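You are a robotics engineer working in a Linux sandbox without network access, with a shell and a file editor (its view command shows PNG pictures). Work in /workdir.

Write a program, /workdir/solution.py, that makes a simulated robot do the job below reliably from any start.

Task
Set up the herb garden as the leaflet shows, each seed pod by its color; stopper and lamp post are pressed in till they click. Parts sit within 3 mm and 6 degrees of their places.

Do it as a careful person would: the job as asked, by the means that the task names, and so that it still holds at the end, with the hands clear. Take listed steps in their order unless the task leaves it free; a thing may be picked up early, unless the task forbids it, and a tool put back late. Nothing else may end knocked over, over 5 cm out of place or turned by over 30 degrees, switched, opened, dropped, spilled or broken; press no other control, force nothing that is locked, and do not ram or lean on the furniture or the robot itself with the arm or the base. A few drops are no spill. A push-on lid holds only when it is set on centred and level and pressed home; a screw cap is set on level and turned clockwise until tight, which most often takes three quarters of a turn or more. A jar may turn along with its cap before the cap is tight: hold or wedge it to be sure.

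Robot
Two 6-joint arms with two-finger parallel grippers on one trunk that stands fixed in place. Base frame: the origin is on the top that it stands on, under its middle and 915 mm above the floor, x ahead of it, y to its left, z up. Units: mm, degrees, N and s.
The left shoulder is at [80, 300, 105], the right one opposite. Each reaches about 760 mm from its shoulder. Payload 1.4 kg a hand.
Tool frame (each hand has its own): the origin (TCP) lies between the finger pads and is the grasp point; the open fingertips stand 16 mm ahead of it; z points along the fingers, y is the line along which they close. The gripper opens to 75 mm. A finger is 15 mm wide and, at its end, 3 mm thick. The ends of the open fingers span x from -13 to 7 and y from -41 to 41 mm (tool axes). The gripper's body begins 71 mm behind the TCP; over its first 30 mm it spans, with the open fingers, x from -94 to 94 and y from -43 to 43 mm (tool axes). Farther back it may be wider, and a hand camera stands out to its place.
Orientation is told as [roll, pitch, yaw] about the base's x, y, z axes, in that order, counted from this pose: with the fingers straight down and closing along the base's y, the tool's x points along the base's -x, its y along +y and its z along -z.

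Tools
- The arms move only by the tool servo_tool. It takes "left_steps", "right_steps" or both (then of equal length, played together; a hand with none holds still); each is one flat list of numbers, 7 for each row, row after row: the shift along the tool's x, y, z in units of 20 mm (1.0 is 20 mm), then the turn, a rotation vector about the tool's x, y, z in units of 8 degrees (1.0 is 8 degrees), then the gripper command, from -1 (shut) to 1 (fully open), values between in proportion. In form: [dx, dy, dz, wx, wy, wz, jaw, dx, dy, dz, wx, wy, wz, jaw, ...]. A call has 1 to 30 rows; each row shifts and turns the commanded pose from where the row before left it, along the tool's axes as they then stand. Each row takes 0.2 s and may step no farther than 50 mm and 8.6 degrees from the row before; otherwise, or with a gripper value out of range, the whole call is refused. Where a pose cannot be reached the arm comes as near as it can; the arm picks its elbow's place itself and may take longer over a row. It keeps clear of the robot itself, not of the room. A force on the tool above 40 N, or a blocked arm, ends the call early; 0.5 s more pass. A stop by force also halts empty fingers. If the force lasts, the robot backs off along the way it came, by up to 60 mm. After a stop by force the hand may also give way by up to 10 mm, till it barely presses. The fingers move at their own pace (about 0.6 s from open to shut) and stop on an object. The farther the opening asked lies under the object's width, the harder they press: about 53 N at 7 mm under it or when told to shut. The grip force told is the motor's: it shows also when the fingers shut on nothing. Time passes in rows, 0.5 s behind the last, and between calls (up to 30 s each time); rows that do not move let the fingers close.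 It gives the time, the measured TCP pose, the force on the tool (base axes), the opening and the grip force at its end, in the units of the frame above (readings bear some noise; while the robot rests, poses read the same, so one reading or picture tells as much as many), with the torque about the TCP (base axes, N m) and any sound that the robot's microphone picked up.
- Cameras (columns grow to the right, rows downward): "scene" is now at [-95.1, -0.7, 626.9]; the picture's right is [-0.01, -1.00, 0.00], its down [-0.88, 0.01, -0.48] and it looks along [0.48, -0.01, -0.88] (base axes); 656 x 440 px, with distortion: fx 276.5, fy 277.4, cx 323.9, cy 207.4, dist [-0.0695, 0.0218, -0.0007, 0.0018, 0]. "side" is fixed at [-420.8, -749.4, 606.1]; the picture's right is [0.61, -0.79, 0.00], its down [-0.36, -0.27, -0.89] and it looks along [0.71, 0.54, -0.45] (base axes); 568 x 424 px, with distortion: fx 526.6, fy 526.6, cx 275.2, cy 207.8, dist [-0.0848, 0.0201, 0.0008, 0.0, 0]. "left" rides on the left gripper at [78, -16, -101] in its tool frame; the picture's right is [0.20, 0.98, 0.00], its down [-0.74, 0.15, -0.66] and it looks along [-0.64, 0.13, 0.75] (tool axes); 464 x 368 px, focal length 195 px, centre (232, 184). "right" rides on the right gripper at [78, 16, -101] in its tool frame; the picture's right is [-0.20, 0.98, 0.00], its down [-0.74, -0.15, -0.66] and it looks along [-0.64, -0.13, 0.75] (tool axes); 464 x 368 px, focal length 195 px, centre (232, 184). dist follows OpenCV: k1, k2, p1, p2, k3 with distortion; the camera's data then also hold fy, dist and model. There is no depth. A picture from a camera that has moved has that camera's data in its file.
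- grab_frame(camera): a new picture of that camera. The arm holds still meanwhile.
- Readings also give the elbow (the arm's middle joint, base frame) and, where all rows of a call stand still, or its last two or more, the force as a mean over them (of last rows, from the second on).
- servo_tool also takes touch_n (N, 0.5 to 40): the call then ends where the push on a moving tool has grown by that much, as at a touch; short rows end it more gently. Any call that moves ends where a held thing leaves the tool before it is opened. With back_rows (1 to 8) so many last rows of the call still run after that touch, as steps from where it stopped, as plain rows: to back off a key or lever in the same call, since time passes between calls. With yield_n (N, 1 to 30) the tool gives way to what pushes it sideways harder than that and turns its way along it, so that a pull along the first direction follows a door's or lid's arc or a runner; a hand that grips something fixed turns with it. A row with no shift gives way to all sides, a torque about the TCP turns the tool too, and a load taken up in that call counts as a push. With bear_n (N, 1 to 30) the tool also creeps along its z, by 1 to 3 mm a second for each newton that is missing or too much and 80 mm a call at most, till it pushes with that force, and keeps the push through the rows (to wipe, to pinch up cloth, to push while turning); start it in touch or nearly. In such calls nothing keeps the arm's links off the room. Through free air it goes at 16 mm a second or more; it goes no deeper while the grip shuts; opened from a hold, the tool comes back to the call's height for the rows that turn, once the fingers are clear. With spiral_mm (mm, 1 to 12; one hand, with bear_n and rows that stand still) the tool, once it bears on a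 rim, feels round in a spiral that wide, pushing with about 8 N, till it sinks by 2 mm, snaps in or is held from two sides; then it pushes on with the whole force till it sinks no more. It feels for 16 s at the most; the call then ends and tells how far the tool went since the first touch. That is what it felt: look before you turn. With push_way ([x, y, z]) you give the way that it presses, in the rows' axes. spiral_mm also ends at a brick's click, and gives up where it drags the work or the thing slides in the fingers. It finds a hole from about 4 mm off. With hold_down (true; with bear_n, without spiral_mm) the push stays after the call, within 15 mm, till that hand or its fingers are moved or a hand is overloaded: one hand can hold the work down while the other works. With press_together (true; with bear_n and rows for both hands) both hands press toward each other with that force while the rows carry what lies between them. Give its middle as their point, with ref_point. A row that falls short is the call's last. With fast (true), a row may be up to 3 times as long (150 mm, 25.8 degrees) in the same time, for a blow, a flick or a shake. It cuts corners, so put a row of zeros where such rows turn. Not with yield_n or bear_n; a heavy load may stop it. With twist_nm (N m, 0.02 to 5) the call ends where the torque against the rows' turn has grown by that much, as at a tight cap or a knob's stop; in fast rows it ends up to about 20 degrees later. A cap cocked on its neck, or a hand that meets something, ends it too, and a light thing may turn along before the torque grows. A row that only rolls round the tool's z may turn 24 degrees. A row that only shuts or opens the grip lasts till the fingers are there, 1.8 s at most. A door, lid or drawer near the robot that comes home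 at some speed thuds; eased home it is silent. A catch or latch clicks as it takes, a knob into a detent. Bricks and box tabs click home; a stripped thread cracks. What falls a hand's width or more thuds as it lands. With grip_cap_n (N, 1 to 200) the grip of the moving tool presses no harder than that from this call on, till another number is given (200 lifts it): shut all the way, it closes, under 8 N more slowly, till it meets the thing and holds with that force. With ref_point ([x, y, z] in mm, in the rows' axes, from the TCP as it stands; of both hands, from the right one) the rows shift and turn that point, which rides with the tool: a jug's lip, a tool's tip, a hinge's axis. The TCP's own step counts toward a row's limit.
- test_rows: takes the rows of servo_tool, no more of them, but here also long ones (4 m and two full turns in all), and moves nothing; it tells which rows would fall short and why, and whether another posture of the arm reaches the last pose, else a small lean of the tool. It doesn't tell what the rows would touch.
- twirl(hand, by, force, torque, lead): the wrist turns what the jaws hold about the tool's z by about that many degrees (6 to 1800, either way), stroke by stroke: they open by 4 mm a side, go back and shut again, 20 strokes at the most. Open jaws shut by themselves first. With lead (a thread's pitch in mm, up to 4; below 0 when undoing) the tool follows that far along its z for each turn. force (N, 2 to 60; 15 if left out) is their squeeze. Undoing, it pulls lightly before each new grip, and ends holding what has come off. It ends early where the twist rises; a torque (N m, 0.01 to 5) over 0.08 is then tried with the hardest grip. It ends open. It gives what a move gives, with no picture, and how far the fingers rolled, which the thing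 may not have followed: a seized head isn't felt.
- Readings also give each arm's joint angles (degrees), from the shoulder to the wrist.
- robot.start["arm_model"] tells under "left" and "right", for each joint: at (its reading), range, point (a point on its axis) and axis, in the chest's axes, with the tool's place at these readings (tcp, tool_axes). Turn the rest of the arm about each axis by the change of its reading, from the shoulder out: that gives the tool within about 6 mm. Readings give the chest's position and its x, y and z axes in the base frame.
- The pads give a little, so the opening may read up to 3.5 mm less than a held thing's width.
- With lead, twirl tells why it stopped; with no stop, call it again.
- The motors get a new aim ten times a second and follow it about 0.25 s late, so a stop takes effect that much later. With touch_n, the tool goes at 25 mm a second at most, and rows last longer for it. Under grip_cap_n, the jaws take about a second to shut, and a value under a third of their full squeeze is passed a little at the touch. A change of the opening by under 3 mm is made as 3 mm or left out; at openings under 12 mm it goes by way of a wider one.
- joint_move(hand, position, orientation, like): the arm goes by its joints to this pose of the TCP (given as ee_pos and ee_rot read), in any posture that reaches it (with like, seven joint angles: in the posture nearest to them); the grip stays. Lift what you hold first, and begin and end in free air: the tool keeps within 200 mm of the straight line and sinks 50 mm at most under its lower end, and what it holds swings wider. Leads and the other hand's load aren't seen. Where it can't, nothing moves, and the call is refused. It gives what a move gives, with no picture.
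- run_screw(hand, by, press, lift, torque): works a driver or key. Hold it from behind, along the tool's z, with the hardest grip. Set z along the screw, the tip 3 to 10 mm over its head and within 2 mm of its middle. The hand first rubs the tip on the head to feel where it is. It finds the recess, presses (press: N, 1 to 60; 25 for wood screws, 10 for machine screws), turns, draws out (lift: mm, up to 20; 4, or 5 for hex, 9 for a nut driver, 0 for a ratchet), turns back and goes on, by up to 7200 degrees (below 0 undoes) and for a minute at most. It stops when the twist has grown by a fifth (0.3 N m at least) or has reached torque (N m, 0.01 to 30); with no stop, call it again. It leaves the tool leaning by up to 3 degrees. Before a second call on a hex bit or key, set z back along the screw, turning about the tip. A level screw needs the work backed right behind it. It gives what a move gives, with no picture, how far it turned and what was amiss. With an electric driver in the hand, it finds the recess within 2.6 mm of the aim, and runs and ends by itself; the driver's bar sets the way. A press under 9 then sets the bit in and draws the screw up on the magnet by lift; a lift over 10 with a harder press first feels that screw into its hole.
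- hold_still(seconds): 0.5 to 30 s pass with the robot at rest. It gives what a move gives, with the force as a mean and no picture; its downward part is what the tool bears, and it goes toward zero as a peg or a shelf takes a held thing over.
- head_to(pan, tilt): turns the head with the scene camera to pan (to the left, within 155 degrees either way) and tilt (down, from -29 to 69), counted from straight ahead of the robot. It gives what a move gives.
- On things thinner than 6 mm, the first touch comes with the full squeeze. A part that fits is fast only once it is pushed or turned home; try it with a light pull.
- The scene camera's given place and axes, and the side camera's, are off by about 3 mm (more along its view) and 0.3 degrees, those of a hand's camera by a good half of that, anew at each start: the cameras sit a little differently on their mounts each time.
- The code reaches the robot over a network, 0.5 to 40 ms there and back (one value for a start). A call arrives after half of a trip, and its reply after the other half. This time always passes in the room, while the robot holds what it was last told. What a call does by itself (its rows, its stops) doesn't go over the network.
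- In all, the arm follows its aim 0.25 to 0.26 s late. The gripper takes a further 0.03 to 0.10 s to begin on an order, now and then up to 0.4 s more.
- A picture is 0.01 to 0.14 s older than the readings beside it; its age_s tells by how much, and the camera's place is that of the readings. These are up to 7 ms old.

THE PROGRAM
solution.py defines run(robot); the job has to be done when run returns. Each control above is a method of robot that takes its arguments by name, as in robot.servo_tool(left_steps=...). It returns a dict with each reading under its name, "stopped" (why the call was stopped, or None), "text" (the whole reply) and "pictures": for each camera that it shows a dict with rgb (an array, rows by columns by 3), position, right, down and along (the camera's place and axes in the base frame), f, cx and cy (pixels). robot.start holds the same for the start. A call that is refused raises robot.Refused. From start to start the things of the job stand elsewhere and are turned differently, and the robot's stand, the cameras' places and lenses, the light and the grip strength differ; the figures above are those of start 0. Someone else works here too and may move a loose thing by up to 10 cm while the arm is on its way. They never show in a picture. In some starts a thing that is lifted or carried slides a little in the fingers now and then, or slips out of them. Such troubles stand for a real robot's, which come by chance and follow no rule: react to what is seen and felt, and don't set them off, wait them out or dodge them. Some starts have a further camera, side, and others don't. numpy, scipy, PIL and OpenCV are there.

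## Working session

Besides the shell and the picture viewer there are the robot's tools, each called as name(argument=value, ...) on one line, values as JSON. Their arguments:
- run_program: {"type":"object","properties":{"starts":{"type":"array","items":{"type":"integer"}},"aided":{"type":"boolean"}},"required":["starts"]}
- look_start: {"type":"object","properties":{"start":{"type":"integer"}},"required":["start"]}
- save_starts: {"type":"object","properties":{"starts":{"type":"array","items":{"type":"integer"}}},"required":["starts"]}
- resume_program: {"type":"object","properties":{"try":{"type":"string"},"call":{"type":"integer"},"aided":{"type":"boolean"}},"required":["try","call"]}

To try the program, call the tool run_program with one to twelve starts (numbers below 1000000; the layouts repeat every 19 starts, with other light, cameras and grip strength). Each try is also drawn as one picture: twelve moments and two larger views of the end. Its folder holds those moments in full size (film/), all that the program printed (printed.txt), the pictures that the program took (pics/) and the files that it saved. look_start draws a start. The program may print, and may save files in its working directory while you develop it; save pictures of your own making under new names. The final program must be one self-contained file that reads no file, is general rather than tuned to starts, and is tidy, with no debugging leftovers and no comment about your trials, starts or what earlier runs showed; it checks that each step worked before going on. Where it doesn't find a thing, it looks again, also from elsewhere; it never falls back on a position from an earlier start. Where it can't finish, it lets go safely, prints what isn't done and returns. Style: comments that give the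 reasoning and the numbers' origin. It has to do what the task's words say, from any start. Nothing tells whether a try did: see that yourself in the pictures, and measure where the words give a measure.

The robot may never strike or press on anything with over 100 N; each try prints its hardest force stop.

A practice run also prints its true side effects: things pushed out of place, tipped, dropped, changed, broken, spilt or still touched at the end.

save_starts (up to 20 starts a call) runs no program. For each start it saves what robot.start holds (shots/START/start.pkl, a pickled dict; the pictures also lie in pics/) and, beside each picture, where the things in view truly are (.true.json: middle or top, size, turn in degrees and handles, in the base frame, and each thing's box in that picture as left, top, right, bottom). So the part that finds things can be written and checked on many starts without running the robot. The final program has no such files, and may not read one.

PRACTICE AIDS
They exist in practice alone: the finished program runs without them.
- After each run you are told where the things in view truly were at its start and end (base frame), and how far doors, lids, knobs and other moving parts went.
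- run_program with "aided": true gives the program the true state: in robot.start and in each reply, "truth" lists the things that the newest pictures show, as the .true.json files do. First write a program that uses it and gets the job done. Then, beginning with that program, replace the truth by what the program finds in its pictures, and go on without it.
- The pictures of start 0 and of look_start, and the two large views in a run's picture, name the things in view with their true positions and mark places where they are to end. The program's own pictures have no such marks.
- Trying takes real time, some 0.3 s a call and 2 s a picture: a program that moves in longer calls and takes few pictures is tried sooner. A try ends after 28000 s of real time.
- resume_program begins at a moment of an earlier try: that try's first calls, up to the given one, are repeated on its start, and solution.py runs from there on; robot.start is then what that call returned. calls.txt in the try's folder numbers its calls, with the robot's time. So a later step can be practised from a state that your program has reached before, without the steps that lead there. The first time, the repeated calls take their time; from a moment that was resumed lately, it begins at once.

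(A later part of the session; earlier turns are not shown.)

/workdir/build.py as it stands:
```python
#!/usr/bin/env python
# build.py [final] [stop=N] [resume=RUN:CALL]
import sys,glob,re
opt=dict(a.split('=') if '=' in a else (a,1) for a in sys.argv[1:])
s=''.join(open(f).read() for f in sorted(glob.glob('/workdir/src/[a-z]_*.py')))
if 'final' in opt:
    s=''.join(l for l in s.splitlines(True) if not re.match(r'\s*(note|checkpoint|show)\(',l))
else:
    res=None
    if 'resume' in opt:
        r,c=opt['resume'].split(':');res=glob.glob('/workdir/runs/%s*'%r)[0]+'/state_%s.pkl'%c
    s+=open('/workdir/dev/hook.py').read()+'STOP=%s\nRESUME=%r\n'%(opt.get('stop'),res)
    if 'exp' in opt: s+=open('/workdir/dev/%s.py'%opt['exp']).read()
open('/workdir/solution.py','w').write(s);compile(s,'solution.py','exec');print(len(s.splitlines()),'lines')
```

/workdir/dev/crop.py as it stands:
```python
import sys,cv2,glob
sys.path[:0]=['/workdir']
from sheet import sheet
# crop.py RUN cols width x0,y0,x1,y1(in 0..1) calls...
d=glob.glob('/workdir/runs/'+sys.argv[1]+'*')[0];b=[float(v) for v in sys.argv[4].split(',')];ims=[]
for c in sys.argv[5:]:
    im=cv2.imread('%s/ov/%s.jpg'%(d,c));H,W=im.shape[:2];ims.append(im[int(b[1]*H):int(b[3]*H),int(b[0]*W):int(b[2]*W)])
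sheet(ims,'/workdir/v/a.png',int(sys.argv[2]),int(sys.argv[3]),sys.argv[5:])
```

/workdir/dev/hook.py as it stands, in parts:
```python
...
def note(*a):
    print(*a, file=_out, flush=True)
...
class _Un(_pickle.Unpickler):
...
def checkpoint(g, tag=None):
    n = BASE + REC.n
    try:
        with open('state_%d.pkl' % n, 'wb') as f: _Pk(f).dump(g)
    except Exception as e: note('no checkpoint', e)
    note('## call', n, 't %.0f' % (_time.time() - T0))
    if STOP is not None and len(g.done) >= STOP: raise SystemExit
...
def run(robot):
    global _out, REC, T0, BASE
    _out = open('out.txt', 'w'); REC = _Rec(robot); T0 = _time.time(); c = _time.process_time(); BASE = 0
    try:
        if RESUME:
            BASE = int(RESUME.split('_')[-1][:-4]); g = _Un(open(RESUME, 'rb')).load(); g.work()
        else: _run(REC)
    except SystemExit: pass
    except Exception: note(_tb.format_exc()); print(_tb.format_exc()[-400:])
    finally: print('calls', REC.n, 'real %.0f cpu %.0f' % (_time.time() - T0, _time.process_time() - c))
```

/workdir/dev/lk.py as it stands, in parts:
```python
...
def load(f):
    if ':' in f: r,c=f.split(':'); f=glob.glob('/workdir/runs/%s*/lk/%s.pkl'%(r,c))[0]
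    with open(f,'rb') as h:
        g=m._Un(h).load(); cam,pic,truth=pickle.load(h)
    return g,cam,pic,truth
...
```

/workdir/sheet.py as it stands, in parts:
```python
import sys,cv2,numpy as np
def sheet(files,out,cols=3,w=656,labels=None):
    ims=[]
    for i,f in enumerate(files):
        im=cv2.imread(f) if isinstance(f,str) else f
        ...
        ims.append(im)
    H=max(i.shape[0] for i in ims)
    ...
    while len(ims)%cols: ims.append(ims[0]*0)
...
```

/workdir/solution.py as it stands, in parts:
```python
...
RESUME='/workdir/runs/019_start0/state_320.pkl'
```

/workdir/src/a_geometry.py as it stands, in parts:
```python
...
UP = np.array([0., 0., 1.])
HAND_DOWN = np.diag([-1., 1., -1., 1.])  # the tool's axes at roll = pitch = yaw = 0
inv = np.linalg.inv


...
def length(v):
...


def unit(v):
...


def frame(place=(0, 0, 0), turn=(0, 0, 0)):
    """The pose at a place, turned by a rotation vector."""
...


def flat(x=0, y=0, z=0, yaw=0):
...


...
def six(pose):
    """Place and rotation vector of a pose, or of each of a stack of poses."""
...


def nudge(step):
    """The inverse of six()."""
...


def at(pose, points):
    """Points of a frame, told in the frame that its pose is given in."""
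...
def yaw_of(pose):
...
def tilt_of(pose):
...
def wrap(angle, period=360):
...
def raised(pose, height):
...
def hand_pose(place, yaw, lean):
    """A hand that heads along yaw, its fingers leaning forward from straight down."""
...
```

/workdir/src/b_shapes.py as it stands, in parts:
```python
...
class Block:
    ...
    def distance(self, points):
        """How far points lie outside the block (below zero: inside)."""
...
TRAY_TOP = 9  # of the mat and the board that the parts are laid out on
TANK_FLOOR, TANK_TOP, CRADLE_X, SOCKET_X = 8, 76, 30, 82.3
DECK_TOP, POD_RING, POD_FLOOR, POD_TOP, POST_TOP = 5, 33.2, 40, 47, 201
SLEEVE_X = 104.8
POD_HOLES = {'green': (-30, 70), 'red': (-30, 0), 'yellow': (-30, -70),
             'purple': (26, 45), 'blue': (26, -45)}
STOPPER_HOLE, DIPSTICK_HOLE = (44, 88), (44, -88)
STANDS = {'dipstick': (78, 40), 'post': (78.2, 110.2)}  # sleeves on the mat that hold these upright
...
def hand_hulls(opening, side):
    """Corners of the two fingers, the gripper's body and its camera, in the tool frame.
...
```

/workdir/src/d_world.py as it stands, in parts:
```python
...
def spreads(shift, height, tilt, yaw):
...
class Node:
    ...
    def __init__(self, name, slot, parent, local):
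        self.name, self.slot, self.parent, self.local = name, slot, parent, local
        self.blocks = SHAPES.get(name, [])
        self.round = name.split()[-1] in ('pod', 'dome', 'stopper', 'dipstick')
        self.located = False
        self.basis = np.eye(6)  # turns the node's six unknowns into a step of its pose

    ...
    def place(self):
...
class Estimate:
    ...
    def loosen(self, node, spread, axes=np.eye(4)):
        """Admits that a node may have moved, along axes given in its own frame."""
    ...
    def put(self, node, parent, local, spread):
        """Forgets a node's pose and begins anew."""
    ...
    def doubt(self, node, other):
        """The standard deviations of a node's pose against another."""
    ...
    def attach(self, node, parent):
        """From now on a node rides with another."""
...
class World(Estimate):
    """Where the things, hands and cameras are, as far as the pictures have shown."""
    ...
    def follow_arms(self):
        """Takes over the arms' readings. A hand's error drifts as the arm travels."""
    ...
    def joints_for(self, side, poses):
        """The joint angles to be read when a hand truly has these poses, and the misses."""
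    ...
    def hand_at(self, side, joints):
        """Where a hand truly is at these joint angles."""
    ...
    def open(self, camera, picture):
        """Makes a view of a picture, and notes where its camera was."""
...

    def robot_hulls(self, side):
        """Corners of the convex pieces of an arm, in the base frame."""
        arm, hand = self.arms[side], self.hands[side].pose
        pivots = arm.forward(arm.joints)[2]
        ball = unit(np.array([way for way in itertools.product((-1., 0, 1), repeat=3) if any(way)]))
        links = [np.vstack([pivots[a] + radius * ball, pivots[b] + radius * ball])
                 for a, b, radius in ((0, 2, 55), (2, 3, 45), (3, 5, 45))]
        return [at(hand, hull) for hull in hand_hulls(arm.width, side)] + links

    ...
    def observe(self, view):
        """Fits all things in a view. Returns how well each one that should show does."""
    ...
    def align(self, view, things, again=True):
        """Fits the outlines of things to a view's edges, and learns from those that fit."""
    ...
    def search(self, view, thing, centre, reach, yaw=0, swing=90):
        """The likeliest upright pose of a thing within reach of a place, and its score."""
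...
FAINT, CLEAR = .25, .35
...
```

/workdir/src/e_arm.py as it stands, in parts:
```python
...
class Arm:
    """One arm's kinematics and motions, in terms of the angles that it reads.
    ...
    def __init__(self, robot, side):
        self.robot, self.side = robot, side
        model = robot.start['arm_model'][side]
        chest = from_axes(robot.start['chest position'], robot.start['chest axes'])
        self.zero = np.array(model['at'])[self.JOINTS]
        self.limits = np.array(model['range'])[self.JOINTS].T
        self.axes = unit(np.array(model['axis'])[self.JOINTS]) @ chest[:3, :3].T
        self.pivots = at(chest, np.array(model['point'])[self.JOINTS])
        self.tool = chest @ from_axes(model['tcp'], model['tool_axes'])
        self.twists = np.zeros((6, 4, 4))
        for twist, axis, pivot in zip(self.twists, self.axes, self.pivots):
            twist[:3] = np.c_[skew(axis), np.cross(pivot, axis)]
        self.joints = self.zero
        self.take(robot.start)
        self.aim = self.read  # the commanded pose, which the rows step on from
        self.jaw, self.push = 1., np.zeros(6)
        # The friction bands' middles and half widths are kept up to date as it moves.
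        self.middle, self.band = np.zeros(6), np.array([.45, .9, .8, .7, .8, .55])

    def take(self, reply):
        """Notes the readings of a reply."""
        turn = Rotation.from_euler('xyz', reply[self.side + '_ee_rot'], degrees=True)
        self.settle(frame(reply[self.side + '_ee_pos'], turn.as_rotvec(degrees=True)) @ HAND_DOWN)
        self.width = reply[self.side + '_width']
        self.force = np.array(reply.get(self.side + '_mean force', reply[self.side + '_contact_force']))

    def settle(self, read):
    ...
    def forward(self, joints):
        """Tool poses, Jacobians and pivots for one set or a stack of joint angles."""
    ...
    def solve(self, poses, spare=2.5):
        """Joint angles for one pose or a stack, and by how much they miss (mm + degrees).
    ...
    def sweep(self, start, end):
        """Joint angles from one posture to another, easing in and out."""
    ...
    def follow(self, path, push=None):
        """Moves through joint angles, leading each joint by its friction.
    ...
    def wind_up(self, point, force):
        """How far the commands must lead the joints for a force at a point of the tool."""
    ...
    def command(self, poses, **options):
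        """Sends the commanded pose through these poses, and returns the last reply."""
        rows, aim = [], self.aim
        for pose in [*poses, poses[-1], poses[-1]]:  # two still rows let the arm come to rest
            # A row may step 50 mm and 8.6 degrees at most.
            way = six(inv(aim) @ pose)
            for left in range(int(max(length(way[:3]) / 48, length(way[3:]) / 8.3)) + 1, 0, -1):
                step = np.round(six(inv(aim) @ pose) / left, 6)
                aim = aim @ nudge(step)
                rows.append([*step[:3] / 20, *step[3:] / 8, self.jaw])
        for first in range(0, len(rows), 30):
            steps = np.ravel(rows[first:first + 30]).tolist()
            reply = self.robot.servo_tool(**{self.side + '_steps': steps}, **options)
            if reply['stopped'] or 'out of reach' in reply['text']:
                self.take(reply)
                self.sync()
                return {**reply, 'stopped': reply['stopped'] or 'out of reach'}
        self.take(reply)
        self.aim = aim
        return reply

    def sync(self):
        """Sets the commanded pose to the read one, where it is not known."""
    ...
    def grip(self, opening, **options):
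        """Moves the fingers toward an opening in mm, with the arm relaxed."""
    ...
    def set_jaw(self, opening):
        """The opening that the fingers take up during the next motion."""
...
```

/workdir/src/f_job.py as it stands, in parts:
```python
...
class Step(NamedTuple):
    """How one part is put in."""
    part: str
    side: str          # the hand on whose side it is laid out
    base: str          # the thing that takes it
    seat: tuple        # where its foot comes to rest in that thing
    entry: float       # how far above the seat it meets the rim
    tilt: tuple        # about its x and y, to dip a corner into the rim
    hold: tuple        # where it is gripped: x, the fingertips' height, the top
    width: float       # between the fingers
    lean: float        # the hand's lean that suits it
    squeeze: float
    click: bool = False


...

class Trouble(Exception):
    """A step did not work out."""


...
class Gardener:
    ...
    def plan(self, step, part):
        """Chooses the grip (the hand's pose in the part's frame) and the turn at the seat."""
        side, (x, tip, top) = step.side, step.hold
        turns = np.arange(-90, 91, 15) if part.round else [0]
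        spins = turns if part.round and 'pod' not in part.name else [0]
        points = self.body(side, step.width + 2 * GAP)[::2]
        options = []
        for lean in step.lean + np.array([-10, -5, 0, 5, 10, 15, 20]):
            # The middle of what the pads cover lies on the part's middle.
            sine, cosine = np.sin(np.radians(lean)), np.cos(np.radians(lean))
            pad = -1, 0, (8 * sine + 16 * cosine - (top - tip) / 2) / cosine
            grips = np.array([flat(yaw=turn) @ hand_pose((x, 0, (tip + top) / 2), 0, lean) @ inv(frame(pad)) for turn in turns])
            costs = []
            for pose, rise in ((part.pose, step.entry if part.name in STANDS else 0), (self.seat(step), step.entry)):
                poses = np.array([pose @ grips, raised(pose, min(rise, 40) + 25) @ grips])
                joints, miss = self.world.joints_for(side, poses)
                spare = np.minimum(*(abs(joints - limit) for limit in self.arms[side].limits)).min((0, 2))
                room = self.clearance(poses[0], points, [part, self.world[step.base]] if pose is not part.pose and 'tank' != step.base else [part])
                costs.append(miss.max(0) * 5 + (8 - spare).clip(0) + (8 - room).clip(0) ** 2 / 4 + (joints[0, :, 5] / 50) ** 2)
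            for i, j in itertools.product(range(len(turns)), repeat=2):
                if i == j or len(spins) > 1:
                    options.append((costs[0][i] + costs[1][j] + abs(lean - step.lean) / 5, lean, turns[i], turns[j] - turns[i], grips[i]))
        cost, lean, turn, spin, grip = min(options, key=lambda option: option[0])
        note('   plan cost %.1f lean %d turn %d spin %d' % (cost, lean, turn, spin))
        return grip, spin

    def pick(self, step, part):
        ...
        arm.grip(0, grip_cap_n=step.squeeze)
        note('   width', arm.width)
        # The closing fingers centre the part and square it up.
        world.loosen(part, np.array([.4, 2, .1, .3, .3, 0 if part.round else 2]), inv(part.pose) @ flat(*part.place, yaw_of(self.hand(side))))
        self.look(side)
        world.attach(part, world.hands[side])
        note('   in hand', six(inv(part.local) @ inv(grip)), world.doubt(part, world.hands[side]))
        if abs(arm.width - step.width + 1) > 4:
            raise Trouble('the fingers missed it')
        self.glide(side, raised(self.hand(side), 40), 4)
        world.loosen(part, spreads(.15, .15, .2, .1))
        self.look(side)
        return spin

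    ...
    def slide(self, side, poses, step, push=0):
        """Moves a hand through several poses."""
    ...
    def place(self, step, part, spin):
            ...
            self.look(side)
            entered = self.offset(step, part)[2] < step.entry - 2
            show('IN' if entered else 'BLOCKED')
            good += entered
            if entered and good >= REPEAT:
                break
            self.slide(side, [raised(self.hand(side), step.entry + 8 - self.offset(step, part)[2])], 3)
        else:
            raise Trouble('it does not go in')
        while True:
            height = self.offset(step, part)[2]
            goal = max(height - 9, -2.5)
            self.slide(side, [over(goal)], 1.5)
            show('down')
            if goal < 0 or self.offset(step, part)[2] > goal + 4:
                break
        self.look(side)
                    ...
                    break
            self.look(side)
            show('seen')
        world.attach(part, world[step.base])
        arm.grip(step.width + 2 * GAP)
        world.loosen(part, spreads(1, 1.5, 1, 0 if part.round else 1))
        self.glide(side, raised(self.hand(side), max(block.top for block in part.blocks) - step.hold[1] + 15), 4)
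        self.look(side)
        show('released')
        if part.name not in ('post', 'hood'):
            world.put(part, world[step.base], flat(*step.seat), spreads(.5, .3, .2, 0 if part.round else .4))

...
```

```bash
cd /workdir && cp src/f_job.py dev/f_job_old.py && python - <<'E'
import pickle
f=open('runs/019_start0/log.pkl','rb')
while 1:
    n,k,r=pickle.load(f)
    if 'heard' in r.get('text',''): print({k:v for k,v in r.items() if k not in('text','truth') and not k.startswith(('left','right'))}); break
E
cat > src/f_gardener.py <<'E'


# ------------------------------------------------------- seeing and moving

class Trouble(Exception):
    """Something did not work out."""


def edge_points(corners, spacing=9):
    """Points along the edges of a convex hull."""
    pairs = {tuple(sorted(pair)) for face in ConvexHull(corners).simplices for pair in itertools.combinations(face, 2)}
    return np.vstack([np.linspace(corners[a], corners[b], int(length(corners[a] - corners[b]) / spacing) + 2)
                      for a, b in sorted(pairs)])


class Gardener:
    """The robot's eyes and hands, in terms of where things truly are."""

    def __init__(self, robot):
        self.robot = robot
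        self.arms = {side: Arm(robot, side) for side in SIGN}
        self.world = World(robot.start, self.arms)
        self.done = []

    def look(self, camera):
        """Takes a picture and learns from it. The view's scores tell what showed."""
        view = self.world.open(camera, self.robot.grab_frame(camera=camera)['pictures'][camera])
        view.scores = self.world.observe(view)
        return view

    def face(self, point):
        """Turns the head toward a point."""
        way = point - self.world.cameras['scene'].place * UP
        self.robot.head_to(pan=float(np.clip(np.degrees(np.arctan2(way[1], way[0] + 150)), -60, 60)), tilt=52)

    def spot(self, view, thing, centre, reach):
        """Searches a view for a thing that stands loose. Returns whether it is found."""
        world, thing.located = self.world, False
        pose, score = world.search(view, thing, np.array(centre, float), reach)
        note('   spot', thing.name, '%.2f' % score, six(pose) if pose is not None else None)
        if score > CLEAR:
            if thing.round:  # its turn does not show, but it is laid out square to its tray
                pose = flat(*pose[:3, 3], yaw_of(world['board' if pose[1, 3] < 0 else 'mat'].pose))
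            world.put(thing, None, pose, spreads(4, .3, .1, 0 if thing.round else 4))
            thing.located = world.align(view, [thing]).get(thing, 0) > FAINT
        return thing.located

    def survey(self):
        """Finds what can be seen from above, with the arms out of the way."""
        world = self.world
        for side, arm in self.arms.items():
            arm.sync()
            self.park(side)
        for side, tray in (('left', world['mat']), ('right', world['board'])):
            self.robot.head_to(pan=24 * SIGN[side], tilt=52)
            view = self.look('scene')
            if not world['tank'].located:
                self.spot(view, world['tank'], (300, 0, 0), 300)
            self.spot(view, tray, (300, 380 * SIGN[side], 0), 300)
            names = [step.part for step in STEPS if step.side == side]
            for thing in sorted(world.things, key=lambda thing: -thing.radius):
                if thing.name in STANDS and thing.name in names:
                    world.put(thing, tray, flat(*STANDS[thing.name], TRAY_TOP), spreads(.5, .3, .5, 0 if thing.round else 1))
                elif thing.name in names:
                    self.spot(view, thing, tray.place, 220)
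        self.robot.head_to(pan=0, tilt=52)

    def sightings(self, side, thing, near):
        """Looks for a thing from one place after another, pausing whenever it seems found."""
        if self.spot(self.look(side), thing, near, 130):
            yield
        self.park(side)
        self.face(near)
        if self.spot(self.look('scene'), thing, near, 250):
            yield
        for shift in ((0, 0, 0), (0, 90, 0), (0, -90, 0), (-90, 0, 0), (90, 0, 0)):
            self.watch(side, near * (1, 1, 0) + shift, 270)
            if self.spot(self.look(side), thing, near, 250):
                yield
        raise Trouble('the %s cannot be found' % thing.name)

    def hand(self, side):
        self.world.follow_arms()
        return self.world.hands[side].pose

    def held(self, side):
        return [thing for thing in self.world.known if thing.parent is self.world.hands[side]]

    def body(self, side, opening):
        """Points all over a hand and what it holds, in the tool frame."""
        points = [edge_points(hull) for hull in hand_hulls(opening, side)]
        for thing in self.held(side):
            points += [at(thing.local, block.rim[::2] + height * UP) for block in thing.blocks
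                       for height in np.linspace(block.bottom, block.top, 2 + int((block.top - block.bottom) / 30))]
        return np.vstack(points)

    def clearance(self, poses, points, apart=(), hulls=()):
        """How far points that ride on each of these poses stay from things and convex hulls."""
        points = at(poses, points)
        room = points[..., 2].min(-1)
        for thing in self.world.known:
            if thing not in apart and thing.parent not in self.world.hands.values():
                local = at(inv(thing.pose), points)
                for block in thing.blocks:
                    if block.solid:
                        room = np.minimum(room, block.distance(local).min(-1))
        for hull in hulls:
            planes = ConvexHull(hull).equations
            room = np.minimum(room, (points @ planes[:, :3].T + planes[:, 3]).max(-1).min(-1) - 15)
        return room

    def line(self, side, start, end, step):
        """Joint angles that take a hand along a straight line, without its start."""
        way = six(inv(start) @ end)
        count = int(max(length(way[:3]) / step, length(way[3:]) / min(step, 4))) + 1
        return self.world.joints_for(side, np.array([start @ nudge(way * (i + 1) / count) for i in range(count)]))[0]

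    def glide(self, side, goals, step, push=None):
        """Moves a hand straight through some poses, by so many mm a row."""
        poses = [self.hand(side), *goals]
        self.arms[side].follow(np.vstack([self.line(side, a, b, step) for a, b in zip(poses, poses[1:])]), push)
        note('   glide', six(inv(goals[-1]) @ self.hand(side)), self.arms[side].force)

    def travel(self, side, goal):
        """Takes a hand up, across and down to a pose, as low as is safe."""
        arm, start = self.arms[side], self.hand(side)
        points, hulls, plans = self.body(side, arm.width)[::2], self.world.robot_hulls(OTHER[side]), []
        for height in (0, 120, 150, 180, 220, 260, 300, 340, 380):
            up = self.line(side, start, raised(start, max(height - start[2, 3], 0)), 15)
            above = raised(goal, max(height - goal[2, 3], 0))
            across = arm.sweep(up[-1], self.world.joints_for(side, above)[0])
            room = self.clearance(self.world.hand_at(side, across), points, hulls=hulls).min()
            plans.append((min(room, 18), -height, np.vstack([up, across, self.line(side, above, goal, 12)])))
            if room > 18:
                break
        room, height, path = max(plans, key=lambda plan: plan[:2])
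        reply = arm.follow(path)
        note('   travel', side, goal[:3, 3], 'room %.0f at %.0f' % (room, -height), six(inv(goal) @ self.hand(side)))
        if reply['stopped']:
            raise Trouble('the arm was stopped on its way: ' + reply['stopped'])

    def strain(self, side, poses):
        """A cost for poses that an arm reaches badly: out of reach, or near a joint's limit."""
        joints, miss = self.world.joints_for(side, poses)
        spare = np.minimum(*(abs(joints - limit) for limit in self.arms[side].limits)).min(-1)
        return miss * 5 + (8 - spare).clip(0) + (joints[..., 5] / 50) ** 2

    def watch(self, side, point, distance, hulls=()):
        """Brings a hand to where its camera sees a point from about this distance."""
        draw = functools.partial(self.world.random.uniform, size=400)
        out = point - self.arms[side].pivots[0]
        headings = np.degrees(np.arctan2(out[1], out[0])) + draw(-15, 50) * -SIGN[side]
        # The fingers hide what lies over 25 degrees from the tool's z, except to their sides.
        aside = draw(-.5, .5)
        sights = unit(np.c_[-draw(.1, .45) - 2 * (abs(aside) - .3).clip(0) * draw(0, 2), aside, 1 + 0 * aside])
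        ranges = distance * draw(1, 1.6)
        targets = self.world.mounts[side][:3, 3] + sights * ranges[:, None]
        poses = np.array([hand_pose(point, heading, lean) @ frame(-target)
                          for heading, lean, target in zip(headings, draw(10, 55), targets)])
        points = self.body(side, self.arms[side].width)[::3]
        room = self.clearance(poses, points, hulls=[*hulls, *self.world.robot_hulls(OTHER[side])])
        costs = self.strain(side, poses) + (30 - room).clip(0) + (at(poses, points)[..., 0].max(1) - BACK).clip(0) + ranges / 20
        note('   watch cost %.1f room %.0f range %.0f' % (costs.min(), room[costs.argmin()], ranges[costs.argmin()]))
        self.travel(side, poses[costs.argmin()])

    def around(self, side, bearing, radius):
        """A pose high over everything, at a bearing outward from an arm's shoulder."""
        turn = flat(*self.arms[side].pivots[0, :2], yaw=bearing * SIGN[side])
        return turn @ hand_pose((radius, 0, 300), 0, 40)

    def bearing(self, side):
        out = self.hand(side)[:3, 3] - self.arms[side].pivots[0]
        return np.degrees(np.arctan2(out[1], out[0])) * SIGN[side]

    def park(self, side):
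        """Swings an arm out to its side, where it hides nothing from the head's camera."""
        arm = self.arms[side]
        if self.bearing(side) < 95:
            self.travel(side, self.around(side, max(self.bearing(side), 0), 300))
        stops = [arm.joints, *arm.solve(np.array([self.around(side, 105, 300), self.around(side, 105, 430)]))[0]]
        arm.follow(np.vstack([arm.sweep(a, b) for a, b in zip(stops, stops[1:])]))
E
cat > src/g_job.py <<'E'


# ------------------------------------------------------------------- the job

class Step(NamedTuple):
    """How one part is put in."""
    part: str
    side: str              # the hand on whose side it is laid out
    base: str              # the thing that takes it
    seat: tuple            # where its foot comes to rest in that thing
    entry: float           # how far above the seat it meets the rim
    hold: tuple            # where it is gripped: x, the fingertips' height, the top
    width: float           # between the fingers
    lean: float            # the hand's lean that suits it
    squeeze: float
    tilt: tuple = (0, 0)   # about its x and y, to dip a corner into the rim
    slide: tuple = (0, 0, 0)  # that corner's way to the walls: from, to, height over the rim
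    click: bool = False


BACK_FIRST = 'purple', 'blue', 'green', 'red', 'yellow'
STEPS = [
    Step('pump', 'left', 'tank', (CRADLE_X, 0, TANK_FLOOR), 6.3, (-2, 16, 33.6), 39.5, 22, 40, (3, 3.5), (-3, 5, -1)),
    Step('deck', 'left', 'tank', (0, 0, 66.7), 9.3, (9, 7, 23), 11, 15, 50, (2, 3.2), (-3, 5, 4)),
    Step('dipstick', 'left', 'deck', (*DIPSTICK_HOLE, DECK_TOP - 50), 50, (0, 54, 66), 16, 10, 30),
    Step('stopper', 'left', 'deck', (*STOPPER_HOLE, DECK_TOP - 6.3), 6.3, (0, 14, 23), 16, 12, 50, click=True),
    *(Step(colour + ' pod', 'right', 'deck', (*POD_HOLES[colour], DECK_TOP - POD_RING), POD_RING,
           (0, 36, POD_TOP), 38, 18, 15) for colour in BACK_FIRST),
    *(Step('dome', 'right', colour + ' pod', (0, 0, POD_FLOOR), POD_TOP - POD_FLOOR, (0, 9, 20), 30, 18, 8)
      for colour in BACK_FIRST),
    Step('post', 'left', 'tank', (SOCKET_X, 0, 35), 40.5, (0, POST_TOP - 40, POST_TOP), 24, 30, 50, (6, 10), (-4, 10, -1.5), True),
    Step('hood', 'right', 'post', (-SLEEVE_X, 0, POST_TOP - 30), 30, (48, 14, 26.3), 30, 35, 50, (-5, -8), (-3, 5, -1.5))]
GAP = 6  # between a finger and the part, before and after the grip


class Errand:
    """Takes one part to its seat."""

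    def __init__(self, gardener, step):
        self.gardener, self.step, self.side, self.world = gardener, step, step.side, gardener.world
        self.arm, self.base = gardener.arms[step.side], self.world[step.base]
        parts = [thing for thing in self.world.things if thing.name == step.part and thing not in gardener.done]
        self.part = max(parts, key=lambda thing: (thing.located, thing.place[1]))
        self.nose = flat(SLEEVE_X if step.part == 'hood' else 0)  # the middle of the end that goes in
        self.clear = max(block.top for block in self.part.blocks) - step.hold[1] + 15  # lifts the fingers off it
        self.eyes = [self.side]
        self.grip = self.spin = self.width = None

    @property
    def hand(self):
        return self.gardener.hand(self.side)

    @property
    def seat(self):
        return self.base.pose @ flat(*self.step.seat)

    @property
    def offset(self):
        """The part's pose against its seat, taken at its nose."""
        self.world.follow_arms()
        seat = self.seat @ flat(yaw=yaw_of(inv(self.seat) @ self.part.pose) * self.part.round)
        return six(inv(seat @ self.nose) @ self.part.pose @ self.nose)

    def glide(self, *goals, step, push=None):
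        self.gardener.glide(self.side, goals, step, push)

    def look(self):
        """Looks with the hand and any other eye. Returns each thing's best score."""
        scores = {}
        for eye in self.eyes:
            for thing, score in self.gardener.look(eye).scores.items():
                scores[thing] = max(score, scores.get(thing, 0))
        return scores

    def plan(self):
        """Chooses the grip (the hand's pose in the part's frame) and the turn at the seat."""
        step, part, gardener = self.step, self.part, self.gardener
        x, tip, top = step.hold
        turns = np.arange(-90, 91, 15) if part.round else [0]
        points = gardener.body(self.side, step.width + 2 * GAP)[::2]
        options = []
        for lean in step.lean + np.arange(-10, 21, 5):
            # The middle of what the pads cover lies on the part's middle.
            sine, cosine = np.sin(np.radians(lean)), np.cos(np.radians(lean))
            pad = -1, 0, (8 * sine + 16 * cosine - (top - tip) / 2) / cosine
            grips = np.array([flat(yaw=turn) @ hand_pose((x, 0, (tip + top) / 2), 0, lean) @ inv(frame(pad)) for turn in turns])
            costs = []
            for pose, rise, apart in ((part.pose, 30, [part]),
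                                      (self.seat, min(step.entry, 40) + 25, [part, self.base] if step.base != 'tank' else [part])):
                strain = gardener.strain(self.side, np.array([pose @ grips, raised(pose, rise) @ grips])).max(0)
                costs.append(strain + (8 - gardener.clearance(pose @ grips, points, apart)).clip(0) ** 2 / 4)
            # A pod is not turned, so that its label reads from the front.
            for i, j in itertools.product(range(len(turns)), repeat=2):
                if i == j or 'pod' not in part.name:
                    options.append((costs[0][i] + costs[1][j] + abs(lean - step.lean) / 5, turns[j] - turns[i], grips[i]))
        cost, self.spin, self.grip = min(options, key=lambda option: option[0])
        note('   plan cost %.1f lean %d turn %d spin %d' % (cost, 180 - tilt_of(self.grip), wrap(yaw_of(self.grip) + 180), self.spin))

    def approach(self):
        """Goes over the part, and follows it if it has been moved."""
        part, gardener = self.part, self.gardener
        near = part.place if part.place.any() else self.world['mat' if self.side == 'left' else 'board'].place
        sightings = gardener.sightings(self.side, part, near)
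        while True:
            if part.located:
                self.plan()
                self.arm.set_jaw(self.step.width + 2 * GAP + 12)
                gardener.travel(self.side, raised(part.pose @ self.grip, self.clear + 30))
                self.world.loosen(part, spreads(1.5, .1, 0, 0 if part.round else 1))
                if self.look().get(part, 0) > CLEAR:
                    self.arm.set_jaw(self.step.width + 2 * GAP)
                    self.glide(raised(part.pose @ self.grip, self.clear - 7), step=5)
                    if self.look().get(part, 0) > CLEAR:
                        return
                    self.glide(raised(self.hand, 40), step=8)
            next(sightings)

    def pick(self):
        part, world, arm, step = self.part, self.world, self.arm, self.step
        self.approach()
        for _ in range(4):
            if length((self.hand - part.pose @ self.grip)[:3, 3]) > 2:
                self.glide(part.pose @ self.grip, step=3)
        arm.grip(0, grip_cap_n=step.squeeze)
        self.width = arm.width
        note('   width', arm.width)
        if abs(arm.width - step.width + 1) > 4:
            self.let_go()
            raise Trouble('the fingers missed it')
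        # The closing fingers centre the part and square it up.
        world.loosen(part, np.array([.4, 2, .1, .3, .3, 0 if part.round else 2]), inv(part.pose) @ flat(*part.place, yaw_of(self.hand)))
        self.look()
        world.attach(part, world.hands[self.side])
        note('   in hand', six(inv(part.local) @ inv(self.grip)), world.doubt(part, world.hands[self.side]))
        self.glide(raised(self.hand, 40), step=4)
        world.loosen(part, spreads(.15, .15, .2, .1))
        self.look()

    def let_go(self):
        self.arm.grip(self.step.width + 2 * GAP)
        self.glide(raised(self.hand, self.clear), step=4)

    def over(self, height, outward=0, tilt=0):
        """The hand's pose that holds the part over its seat, shifted and tipped away from the shoulder."""
        away = np.array([1, -SIGN[self.side]])
        aside = frame((*outward * away, height), (*tilt * np.array(self.step.tilt) * (-away[1], away[0]), 0))
        return self.seat @ self.nose @ aside @ flat(yaw=self.spin) @ inv(self.part.local @ self.nose)

    def carry(self):
        """Takes the part over its seat, and follows the tank if that has been moved."""
        gardener, step, tank, other = self.gardener, self.step, self.world['tank'], OTHER[self.side]
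        sightings = gardener.sightings(self.side, tank, tank.place)
        while True:
            hover = self.over(step.entry + 25, step.slide[0], 1)
            if step.part in ('post', 'hood'):
                # The holding hand cannot see these fits, so the other one comes to look.
                hulls = [hull for pose in (hover, self.over(0)) for hull in
                         self.world.robot_hulls(self.side, self.world.joints_for(self.side, pose)[0])]
                gardener.watch(other, raised(self.seat @ self.nose, step.entry)[:3, 3], 150, hulls)
                gardener.face(tank.place)
                self.eyes = ['scene', other, self.side]
            gardener.travel(self.side, hover)
            self.world.loosen(tank, spreads(1, 0, 0, .3))
            scores = self.look()
            self.show('hover')
            if scores.get(tank, 0) > CLEAR:
                return
            next(sightings)

    def show(self, tag):
        note('  ', tag, self.offset, 'sd', self.world.doubt(self.part, self.base), self.arm.force)

    def enter(self):
        """Lowers the part into its rim. Returns whether it went in."""
        over, entry, (short, beyond, level) = self.over, self.step.entry, self.step.slide
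        self.glide(over(entry + level + 8, short, 1), step=3)
        self.look()
        self.show('seen')
        if any(self.step.tilt):
            self.glide(over(entry + level, short, 1), step=1.5, push=0)
            self.show('touch')
            self.glide(over(entry + level - 1.5, beyond, 1), step=1, push=0)
            self.show('slid')
            self.glide(over(entry - 3.5, beyond, .5), over(entry - 6, beyond * .7), step=1, push=0)
            self.show('righted')
            self.glide(over(entry - 6), step=1, push=0)
        else:
            self.glide(over(entry - 6), step=1.5, push=0)
        self.world.loosen(self.world['tank'], spreads(1, 0, 0, .4))
        self.look()
        self.show('IN' if self.offset[2] < entry - 2.5 else 'BLOCKED')
        return self.offset[2] < entry - 2.5

    def lower(self):
        """Lowers the part a little at a time, so that a jam is met gently."""
        while self.offset[2] > .5:
            goal = max(self.offset[2] - 10, -2)
            self.glide(self.over(goal), step=2, push=0)
            self.show('down')
            if goal < 0 or self.offset[2] > goal + 5:
                break

    def press(self):
        """Presses the part along its axis, harder each time, till it clicks."""
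        point = (self.part.local @ self.nose)[:3, 3]
        for force in range(6, 37, 5):
            if not self.arm.clicked:
                self.glide(self.hand, step=1, push=self.arm.wind_up(point, -force * UP))
                self.show('pressed')
        self.glide(self.over(0), self.over(0), step=1, push=0)
        return self.arm.clicked

    def insert(self):
        self.arm.clicked = False
        for _ in range(5):
            if self.enter():
                self.lower()
                pressed = not self.step.click or self.press()
                self.look()
                self.show('seated')
                if pressed and self.offset[2] < SEATED:
                    return
            self.glide(raised(self.hand, self.step.entry + 10 - self.offset[2]), step=3, push=0)
        raise Trouble('it does not go in')

    def release(self):
        part, world = self.part, self.world
        world.attach(part, self.base)
        self.let_go()
        world.loosen(part, spreads(1, 1.5, 1, 0 if part.round else 1))
        self.look()
        self.show('released')
        if part.name not in ('post', 'hood'):
            world.put(part, self.base, flat(*self.step.seat), spreads(.5, .3, .2, 0 if part.round else .4))

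    def run(self):
        gardener, other = self.gardener, OTHER[self.side]
        if gardener.bearing(other) < -8:
            gardener.travel(other, gardener.around(other, 0, 230))
        if gardener.bearing(self.side) > 90:
            gardener.travel(self.side, gardener.around(self.side, 60, 260))
        self.pick()
        self.carry()
        self.insert()
        self.release()
        gardener.done.append(self.part)


SEATED = 20


def work(gardener):
    for step in STEPS[len(gardener.done):]:
        checkpoint(gardener)
        note('==', step.part, step.base)
        Errand(gardener, step).run()


def run(robot):
    gardener = Gardener(robot)
    gardener.survey()
    work(gardener)
E
git init -q 2>/dev/null; rm src/f_job.py
python - <<'E'
def sub(f,*pairs):
    s=open(f).read()
    for a,b in zip(pairs[::2],pairs[1::2]):
        assert a in s,a
        s=s.replace(a,b)
    open(f,'w').write(s)
sub('src/a_geometry.py',"inv = np.linalg.inv\n","SIGN, OTHER = {'left': 1, 'right': -1}, {'left': 'right', 'right': 'left'}\ninv = np.linalg.inv\n")
sub('src/f_gardener.py',"class Trouble(","BACK = 440  # the leaflet and other things that are not modelled stand behind this x\n\n\nclass Trouble(")
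sub('src/d_world.py','''    def robot_hulls(self, side):
        """Corners of the convex pieces of an arm, in the base frame."""
        arm, hand = self.arms[side], self.hands[side].pose
        pivots = arm.forward(arm.joints)[2]
''','''    def robot_hulls(self, side, joints=None):
        """Corners of the convex pieces of an arm, as it stands or at these joint angles."""
        arm = self.arms[side]
        joints = arm.joints if joints is None else joints
        hand, pivots = self.hand_at(side, joints), arm.forward(joints)[2]
''')
sub('src/e_arm.py',"        self.width = reply[self.side + '_width']\n","        self.width = reply[self.side + '_width']\n        self.clicked |= 'snap' in reply['text'] or 'click' in reply['text']\n",
"        self.joints = self.zero\n","        self.joints, self.clicked = self.zero, False\n",
"            if reply['stopped'] or 'out of reach' in reply['text']:\n                self.take(reply)\n","            self.take(reply)\n            if reply['stopped'] or 'out of reach' in reply['text']:\n",
"        self.take(reply)\n        self.aim = aim\n","        self.aim = aim\n")
sub('dev/hook.py',"g = _Un(open(RESUME, 'rb')).load(); g.work()","g = _Un(open(RESUME, 'rb')).load()\n            for a in g.arms.values(): a.clicked = False\n            work(g)")
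sub('build.py',r"(note|checkpoint|show)\(",r"(note|checkpoint|self\.show)\(")
open('dev/sub.py','w').write('''def sub(f,*pairs):
    f='/workdir/'+f;s=open(f).read()
    for a,b in zip(pairs[::2],pairs[1::2]):
        assert a in s,a
        s=s.replace(a,b)
    open(f,'w').write(s)
''')
E
printf 'runs\nshots\npics\nv\nstart0\n*.pkl\n__pycache__\n' > .gitignore; git add -A >/dev/null; git -c user.name=a -c user.email=a@b commit -qm restructure; python build.py resume=020:441
```

```text
{'stopped': None, 't': 387.2, 'chest position': [0.0, 0.1, 104.9], 'chest axes': [[1.0, 0.0, 0.0002], [0.0, 1.0, 0.0001], [-0.0002, -0.0001, 1.0]], 'head pan, tilt': [0.0, 54.9], 'heard': 'snap', 'pictures': {}}
1472 linesbash: git: command not found
bash: git: command not found
```

resume_program(try="020_start0", call=441, aided=true)

```text
start 0: the program ran to its end; ended at 1150 s after 157 calls; force stops 0; side effects: garden post is still touched; picture: runs/021_start0/film.png
truly, at the start (base frame, mm): herb garden tank middle [320.0, 60.0, 38.0], turned -88.0 degrees; water pump middle [352.0, 261.0, 32.0], turned -96.0 degrees; pod deck middle [248.0, 371.0, 21.0], turned -96.0 degrees; basil seed pod middle [262.0, -426.0, 33.0], turned -87.0 degrees; clear dome middle [319.0, -303.0, 23.0], turned -87.0 degrees; chili seed pod middle [268.0, -546.0, 33.0], turned -87.0 degrees; clear dome middle [322.0, -363.0, 23.0], turned -87.0 degrees; dill seed pod middle [256.0, -307.0, 33.0], turned -87.0 degrees; clear dome middle [325.0, -423.0, 23.0], turned -87.0 degrees; thyme seed pod middle [259.0, -366.0, 33.0], turned -87.0 degrees; clear dome middle [328.0, -483.0, 23.0], turned -87.0 degrees; mint seed pod middle [265.0, -486.0, 33.0], turned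 -87.0 degrees; clear dome middle [331.0, -543.0, 23.0], turned -87.0 degrees; orange dipstick middle [366.0, 400.0, 42.0], turned -96.0 degrees; grow lamp hood middle [432.0, -418.0, 26.0], turned -87.0 degrees; teal filler stopper middle [359.0, 335.0, 21.0], turned -96.0 degrees
truly, at the end (base frame, mm): herb garden tank middle [321.0, 60.0, 38.0], turned -88.0 degrees; pod deck middle [308.0, 59.0, 78.0], turned -88.0 degrees; basil seed pod middle [275.0, 128.0, 61.0], turned -87.0 degrees; clear dome middle [333.0, 105.0, 90.0], turned -28.0 degrees; chili seed pod middle [278.0, 57.0, 61.0], turned -84.0 degrees; clear dome middle [335.0, 15.0, 90.0], turned -28.0 degrees; dill seed pod middle [281.0, -12.0, 61.0], turned -87.0 degrees; clear dome middle [276.0, 128.0, 90.0], turned 2.0 degrees; thyme seed pod middle [333.0, 105.0, 61.0], turned -89.0 degrees; clear dome middle [277.0, 57.0, 90.0], turned 1.0 degrees; mint seed pod middle [335.0, 15.0, 61.0], turned -89.0 degrees; clear dome middle [280.0, -12.0, 90.0], turned 17.0 degrees; orange dipstick middle [355.0, -28.0, 54.0], turned -148.0 degrees; grow lamp hood middle [432.0, -418.0, 26.0], turned -87.0 degrees; teal filler stopper middle [349.0, 148.0, 76.0], turned -127.0 degrees; lamp post middle [418.0, 80.0, 208.0], turned -89.0 degrees
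aceback (most recent call last):
  File "solution.py", line 1466, in run
    work(g)
    ~~~~^^^
  File "solution.py", line 1393, in work
    Errand(gardener, step).run()
    ~~~~~~~~~~~~~~~~~~~~~~~~~~^^
  File "solution.py", line 1381, in run
    self.insert()
    ~~~~~~~~~~~^^
  File "solution.py", line 1361, in insert
    raise Trouble('it does not go in')
<run_path>.Trouble: it does not go in

calls 157 real 580 cpu 26
```

```bash
cd /workdir && grep -v "glide\|^ *\(File\|work\|~\)" runs/021*/out.txt | sed 's/dome [-0-9.]* *//g; s/  */ /g' | cut -c1-140 | head -64
```

```text
## call 441 t 0
== post tank
 travel right [ 290. -299.9 300. ] room 18 at 0 [-4.2 -0.1 -3.8 -0.1 -1.3 -0.3]
 plan cost 3.0 lean 40 turn 0 spin 0
 travel left [374.9 470. 266.3] room 18 at 0 [-0.6 1.1 0.3 -0.1 -0.4 0.2]
 look 444 left post 0.43
 look 446 left 
 width 23.0
 look 450 left 
 in hand [ 0.1 -0.8 0.1 -0.2 0.2 -0.3] [2.4 1.5 1.3 0.2 0.4 1.8]
 look 452 left post 0.58
 watch cost 36.2 room 6 range 230
 travel right [382.2 -29.7 153.9] room 18 at 0 [ 1. -1.6 1.9 -0.2 0.2 -0.2]
 travel left [418.4 48.8 273.2] room 18 at 0 [ 2.3 -1.1 1.4 5.2 -7. -0.9]
 look 456 scene post 0.63
 look 457 right tank 0.00 deck 0.00 dipstick 0.00 stopper 0.00 green 0.00 red 0.00 yellow 0.00 purple 0.00 blue 0.00 post 0.42
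 look 458 left post 0.63
 hover [ 18.8 -12.1 64.3 1.1 3.1 -3.5] sd [1.4 0.6 1.3 0.4 0.4 1.2] [-4.6 5.6 -6.7]
 look 460 scene post 0.50
 look 461 right tank 0.00 deck 0.00 dipstick 0.00 stopper 0.00 green 0.00 red 0.00 yellow 0.00 purple 0.00 blue 0.00 post 0.44
 look 462 left post 0.60
 seen [ 9.3 -4.5 41.3 3.5 5.8 -1.7] sd [1.4 0.5 1.3 0.3 0.4 1. ] [-1. 2.1 -0.7]
 touch [ 4.3 -0.3 35.9 4.2 6.9 -1.6] sd [1.5 0.8 1.3 0.4 0.4 1. ] [-1. 0.9 0.5]
 slid [ 23.8 -19.9 33. 2.8 5.4 -1.7] sd [1.7 1.2 1.5 0.4 0.4 1. ] [-0.7 1.8 -1.7]
 righted [ 21.1 -13.2 34.6 -0.7 -1.5 0.7] sd [2. 1.7 1.6 0.4 0.5 1. ] [ 6.5 -4.6 3.6]
 look 468 scene post 0.24
 look 469 right tank 0.00 deck 0.00 dipstick 0.00 stopper 0.00 green 0.00 red 0.00 yellow 0.00 purple 0.00 blue 0.00 post 0.43
 look 470 left post 0.60
 BLOCKED [15.1 -6.2 39.3 -0.9 -2.8 0.1] sd [1.3 1.6 1.4 0.4 0.4 1. ] [ 5.5 -4.1 4. ]
 look 473 scene post 0.52
 look 474 right tank 0.00 deck 0.00 dipstick 0.00 stopper 0.00 green 0.00 red 0.00 yellow 0.00 purple 0.00 blue 0.00 post 0.46
 look 475 left post 0.59
 seen [ 7.9 -7. 44.2 3.1 5.2 -2.1] sd [1.3 0.6 1.2 0.3 0.4 0.9] [-5.3 4.5 -6.2]
 touch [ 7.3 -5.5 37.7 3.3 5.7 -2.1] sd [1.4 0.8 1.3 0.4 0.4 0.9] [ 1.2 -2.9 7.4]
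 slid [ 22.6 -20.1 37.2 2.3 4.8 -2.1] sd [1.6 1.1 1.4 0.4 0.4 0.9] [-2.4 0.9 -1.7]
 righted [ 19.9 -11.4 33.5 -0.5 -1.5 0.8] sd [1.9 1.6 1.6 0.4 0.4 0.9] [ 5.8 -4.4 3.7]
 look 481 scene post 0.10
 look 482 right tank 0.00 deck 0.00 dipstick 0.00 stopper 0.00 green 0.00 red 0.00 yellow 0.00 purple 0.00 blue 0.00 post 0.43
 look 483 left post 0.57
 IN [24.4 -9.9 37.1 -1.3 -3.5 0.4] sd [1.3 1.5 1.3 0.4 0.4 0.9] [ 6.8 -4.6 2.9]
 down [21.2 -9. 32.3 -1.4 -3.1 0.5] sd [1.3 1.6 1.3 0.4 0.4 0.9] [ 6.1 -3.5 2.8]
 pressed [13.3 -0.4 20.6 0.2 -1.6 0.6] sd [1.5 1.7 1.4 0.4 0.4 0.9] [ 1.5 -1. 2.2]
 pressed [-8.6 16.3 -3.9 4. 3.1 0.3] sd [1.8 1.9 1.6 0.4 0.4 0.9] [ 0.9 -0.3 1.9]
 pressed [-32.5 30.9 -35.1 7.7 8.5 0. ] sd [2.1 2.1 1.7 0.5 0.5 0.9] [ 1.4 -1. 2.3]
 pressed [-30.7 27.6 -48. 8. 9. 0.4] sd [2.1 2.2 1.8 0.5 0.5 0.9] [ 0.2 -0.3 13.5]
 text: left hand out of reach, approached as far as the arm can: row 1 (row 1: the arm would meet the other arm; short by 19.0 mm and 2.0 de
 pressed [-29.3 27. -46.6 7.6 8.6 0.8] sd [2.2 2.2 1.8 0.5 0.5 0.9] [ 0.5 -0.4 1.8]
 text: left hand out of reach, approached as far as the arm can: row 2 (row 2: the arm would meet the other arm; short by 30.0 mm and 5.0 de
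 pressed [-28.9 26.5 -47.1 7.3 8.3 1.2] sd [2.2 2.2 1.8 0.5 0.5 0.9] [ 0. -0.3 1.6]
 text: left hand out of reach, approached as far as the arm can: row 2 (row 2: the arm would meet the other arm; short by 43.0 mm and 8.0 de
 pressed [-28. 26.3 -48.2 7. 7.8 2. ] sd [2.2 2.2 1.8 0.5 0.5 0.9] [-0.1 -1.1 1.9]
 text: left hand out of reach, approached as far as the arm can: row 2 (row 2: the arm would meet the other arm; short by 37.0 mm and 7.0 de
 look 497 scene post 0.10
 look 498 right tank 0.00 deck 0.00 dipstick 0.00 stopper 0.00 green 0.00 red 0.00 yellow 0.00 purple 0.00 blue 0.00 post 0.06
 look 499 left deck 0.45 purple 0.30 blue 0.15 post 0.05
 seated [-34.5 28.5 -51.4 8.4 9.2 2.4] sd [0.9 0.2 0.2 0.1 0.2 0.8] [ 0.7 -0.8 1.2]
 look 503 scene post 0.03
 look 504 right tank 0.00 deck 0.00 dipstick 0.00 stopper 0.00 green 0.00 red 0.00 yellow 0.00 purple 0.00 blue 0.00 post 0.14
 look 505 left post 0.12
 seen [12.4 -9.9 47.6 2. 4.6 -2.1] sd [2.2 2. 1.6 0.4 0.4 0.9] [-6.1 4.6 -6.9]
 touch [ 6.3 -1.6 33.7 3.6 6.6 -1.6] sd [2.2 2.1 1.7 0.4 0.5 0.9] [-1.3 0.6 -0.1]
 slid [ 24.4 -20.2 39. 2.4 4.4 -2.2] sd [2.3 2.2 1.8 0.4 0.5 0.9] [-2.6 2.7 -1.9]
 righted [ 5.1 -5.3 29.8 0.6 0.9 -0.3] sd [2.4 2.3 1.8 0.5 0.5 0.9] [ 4.8 -4.1 4.3]
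 look 511 scene post 0.13
```

```bash
cd /workdir && python dev/crop.py 021 2 760 0,0,1,1 461 469 460 498
```

```text
(no output)
```

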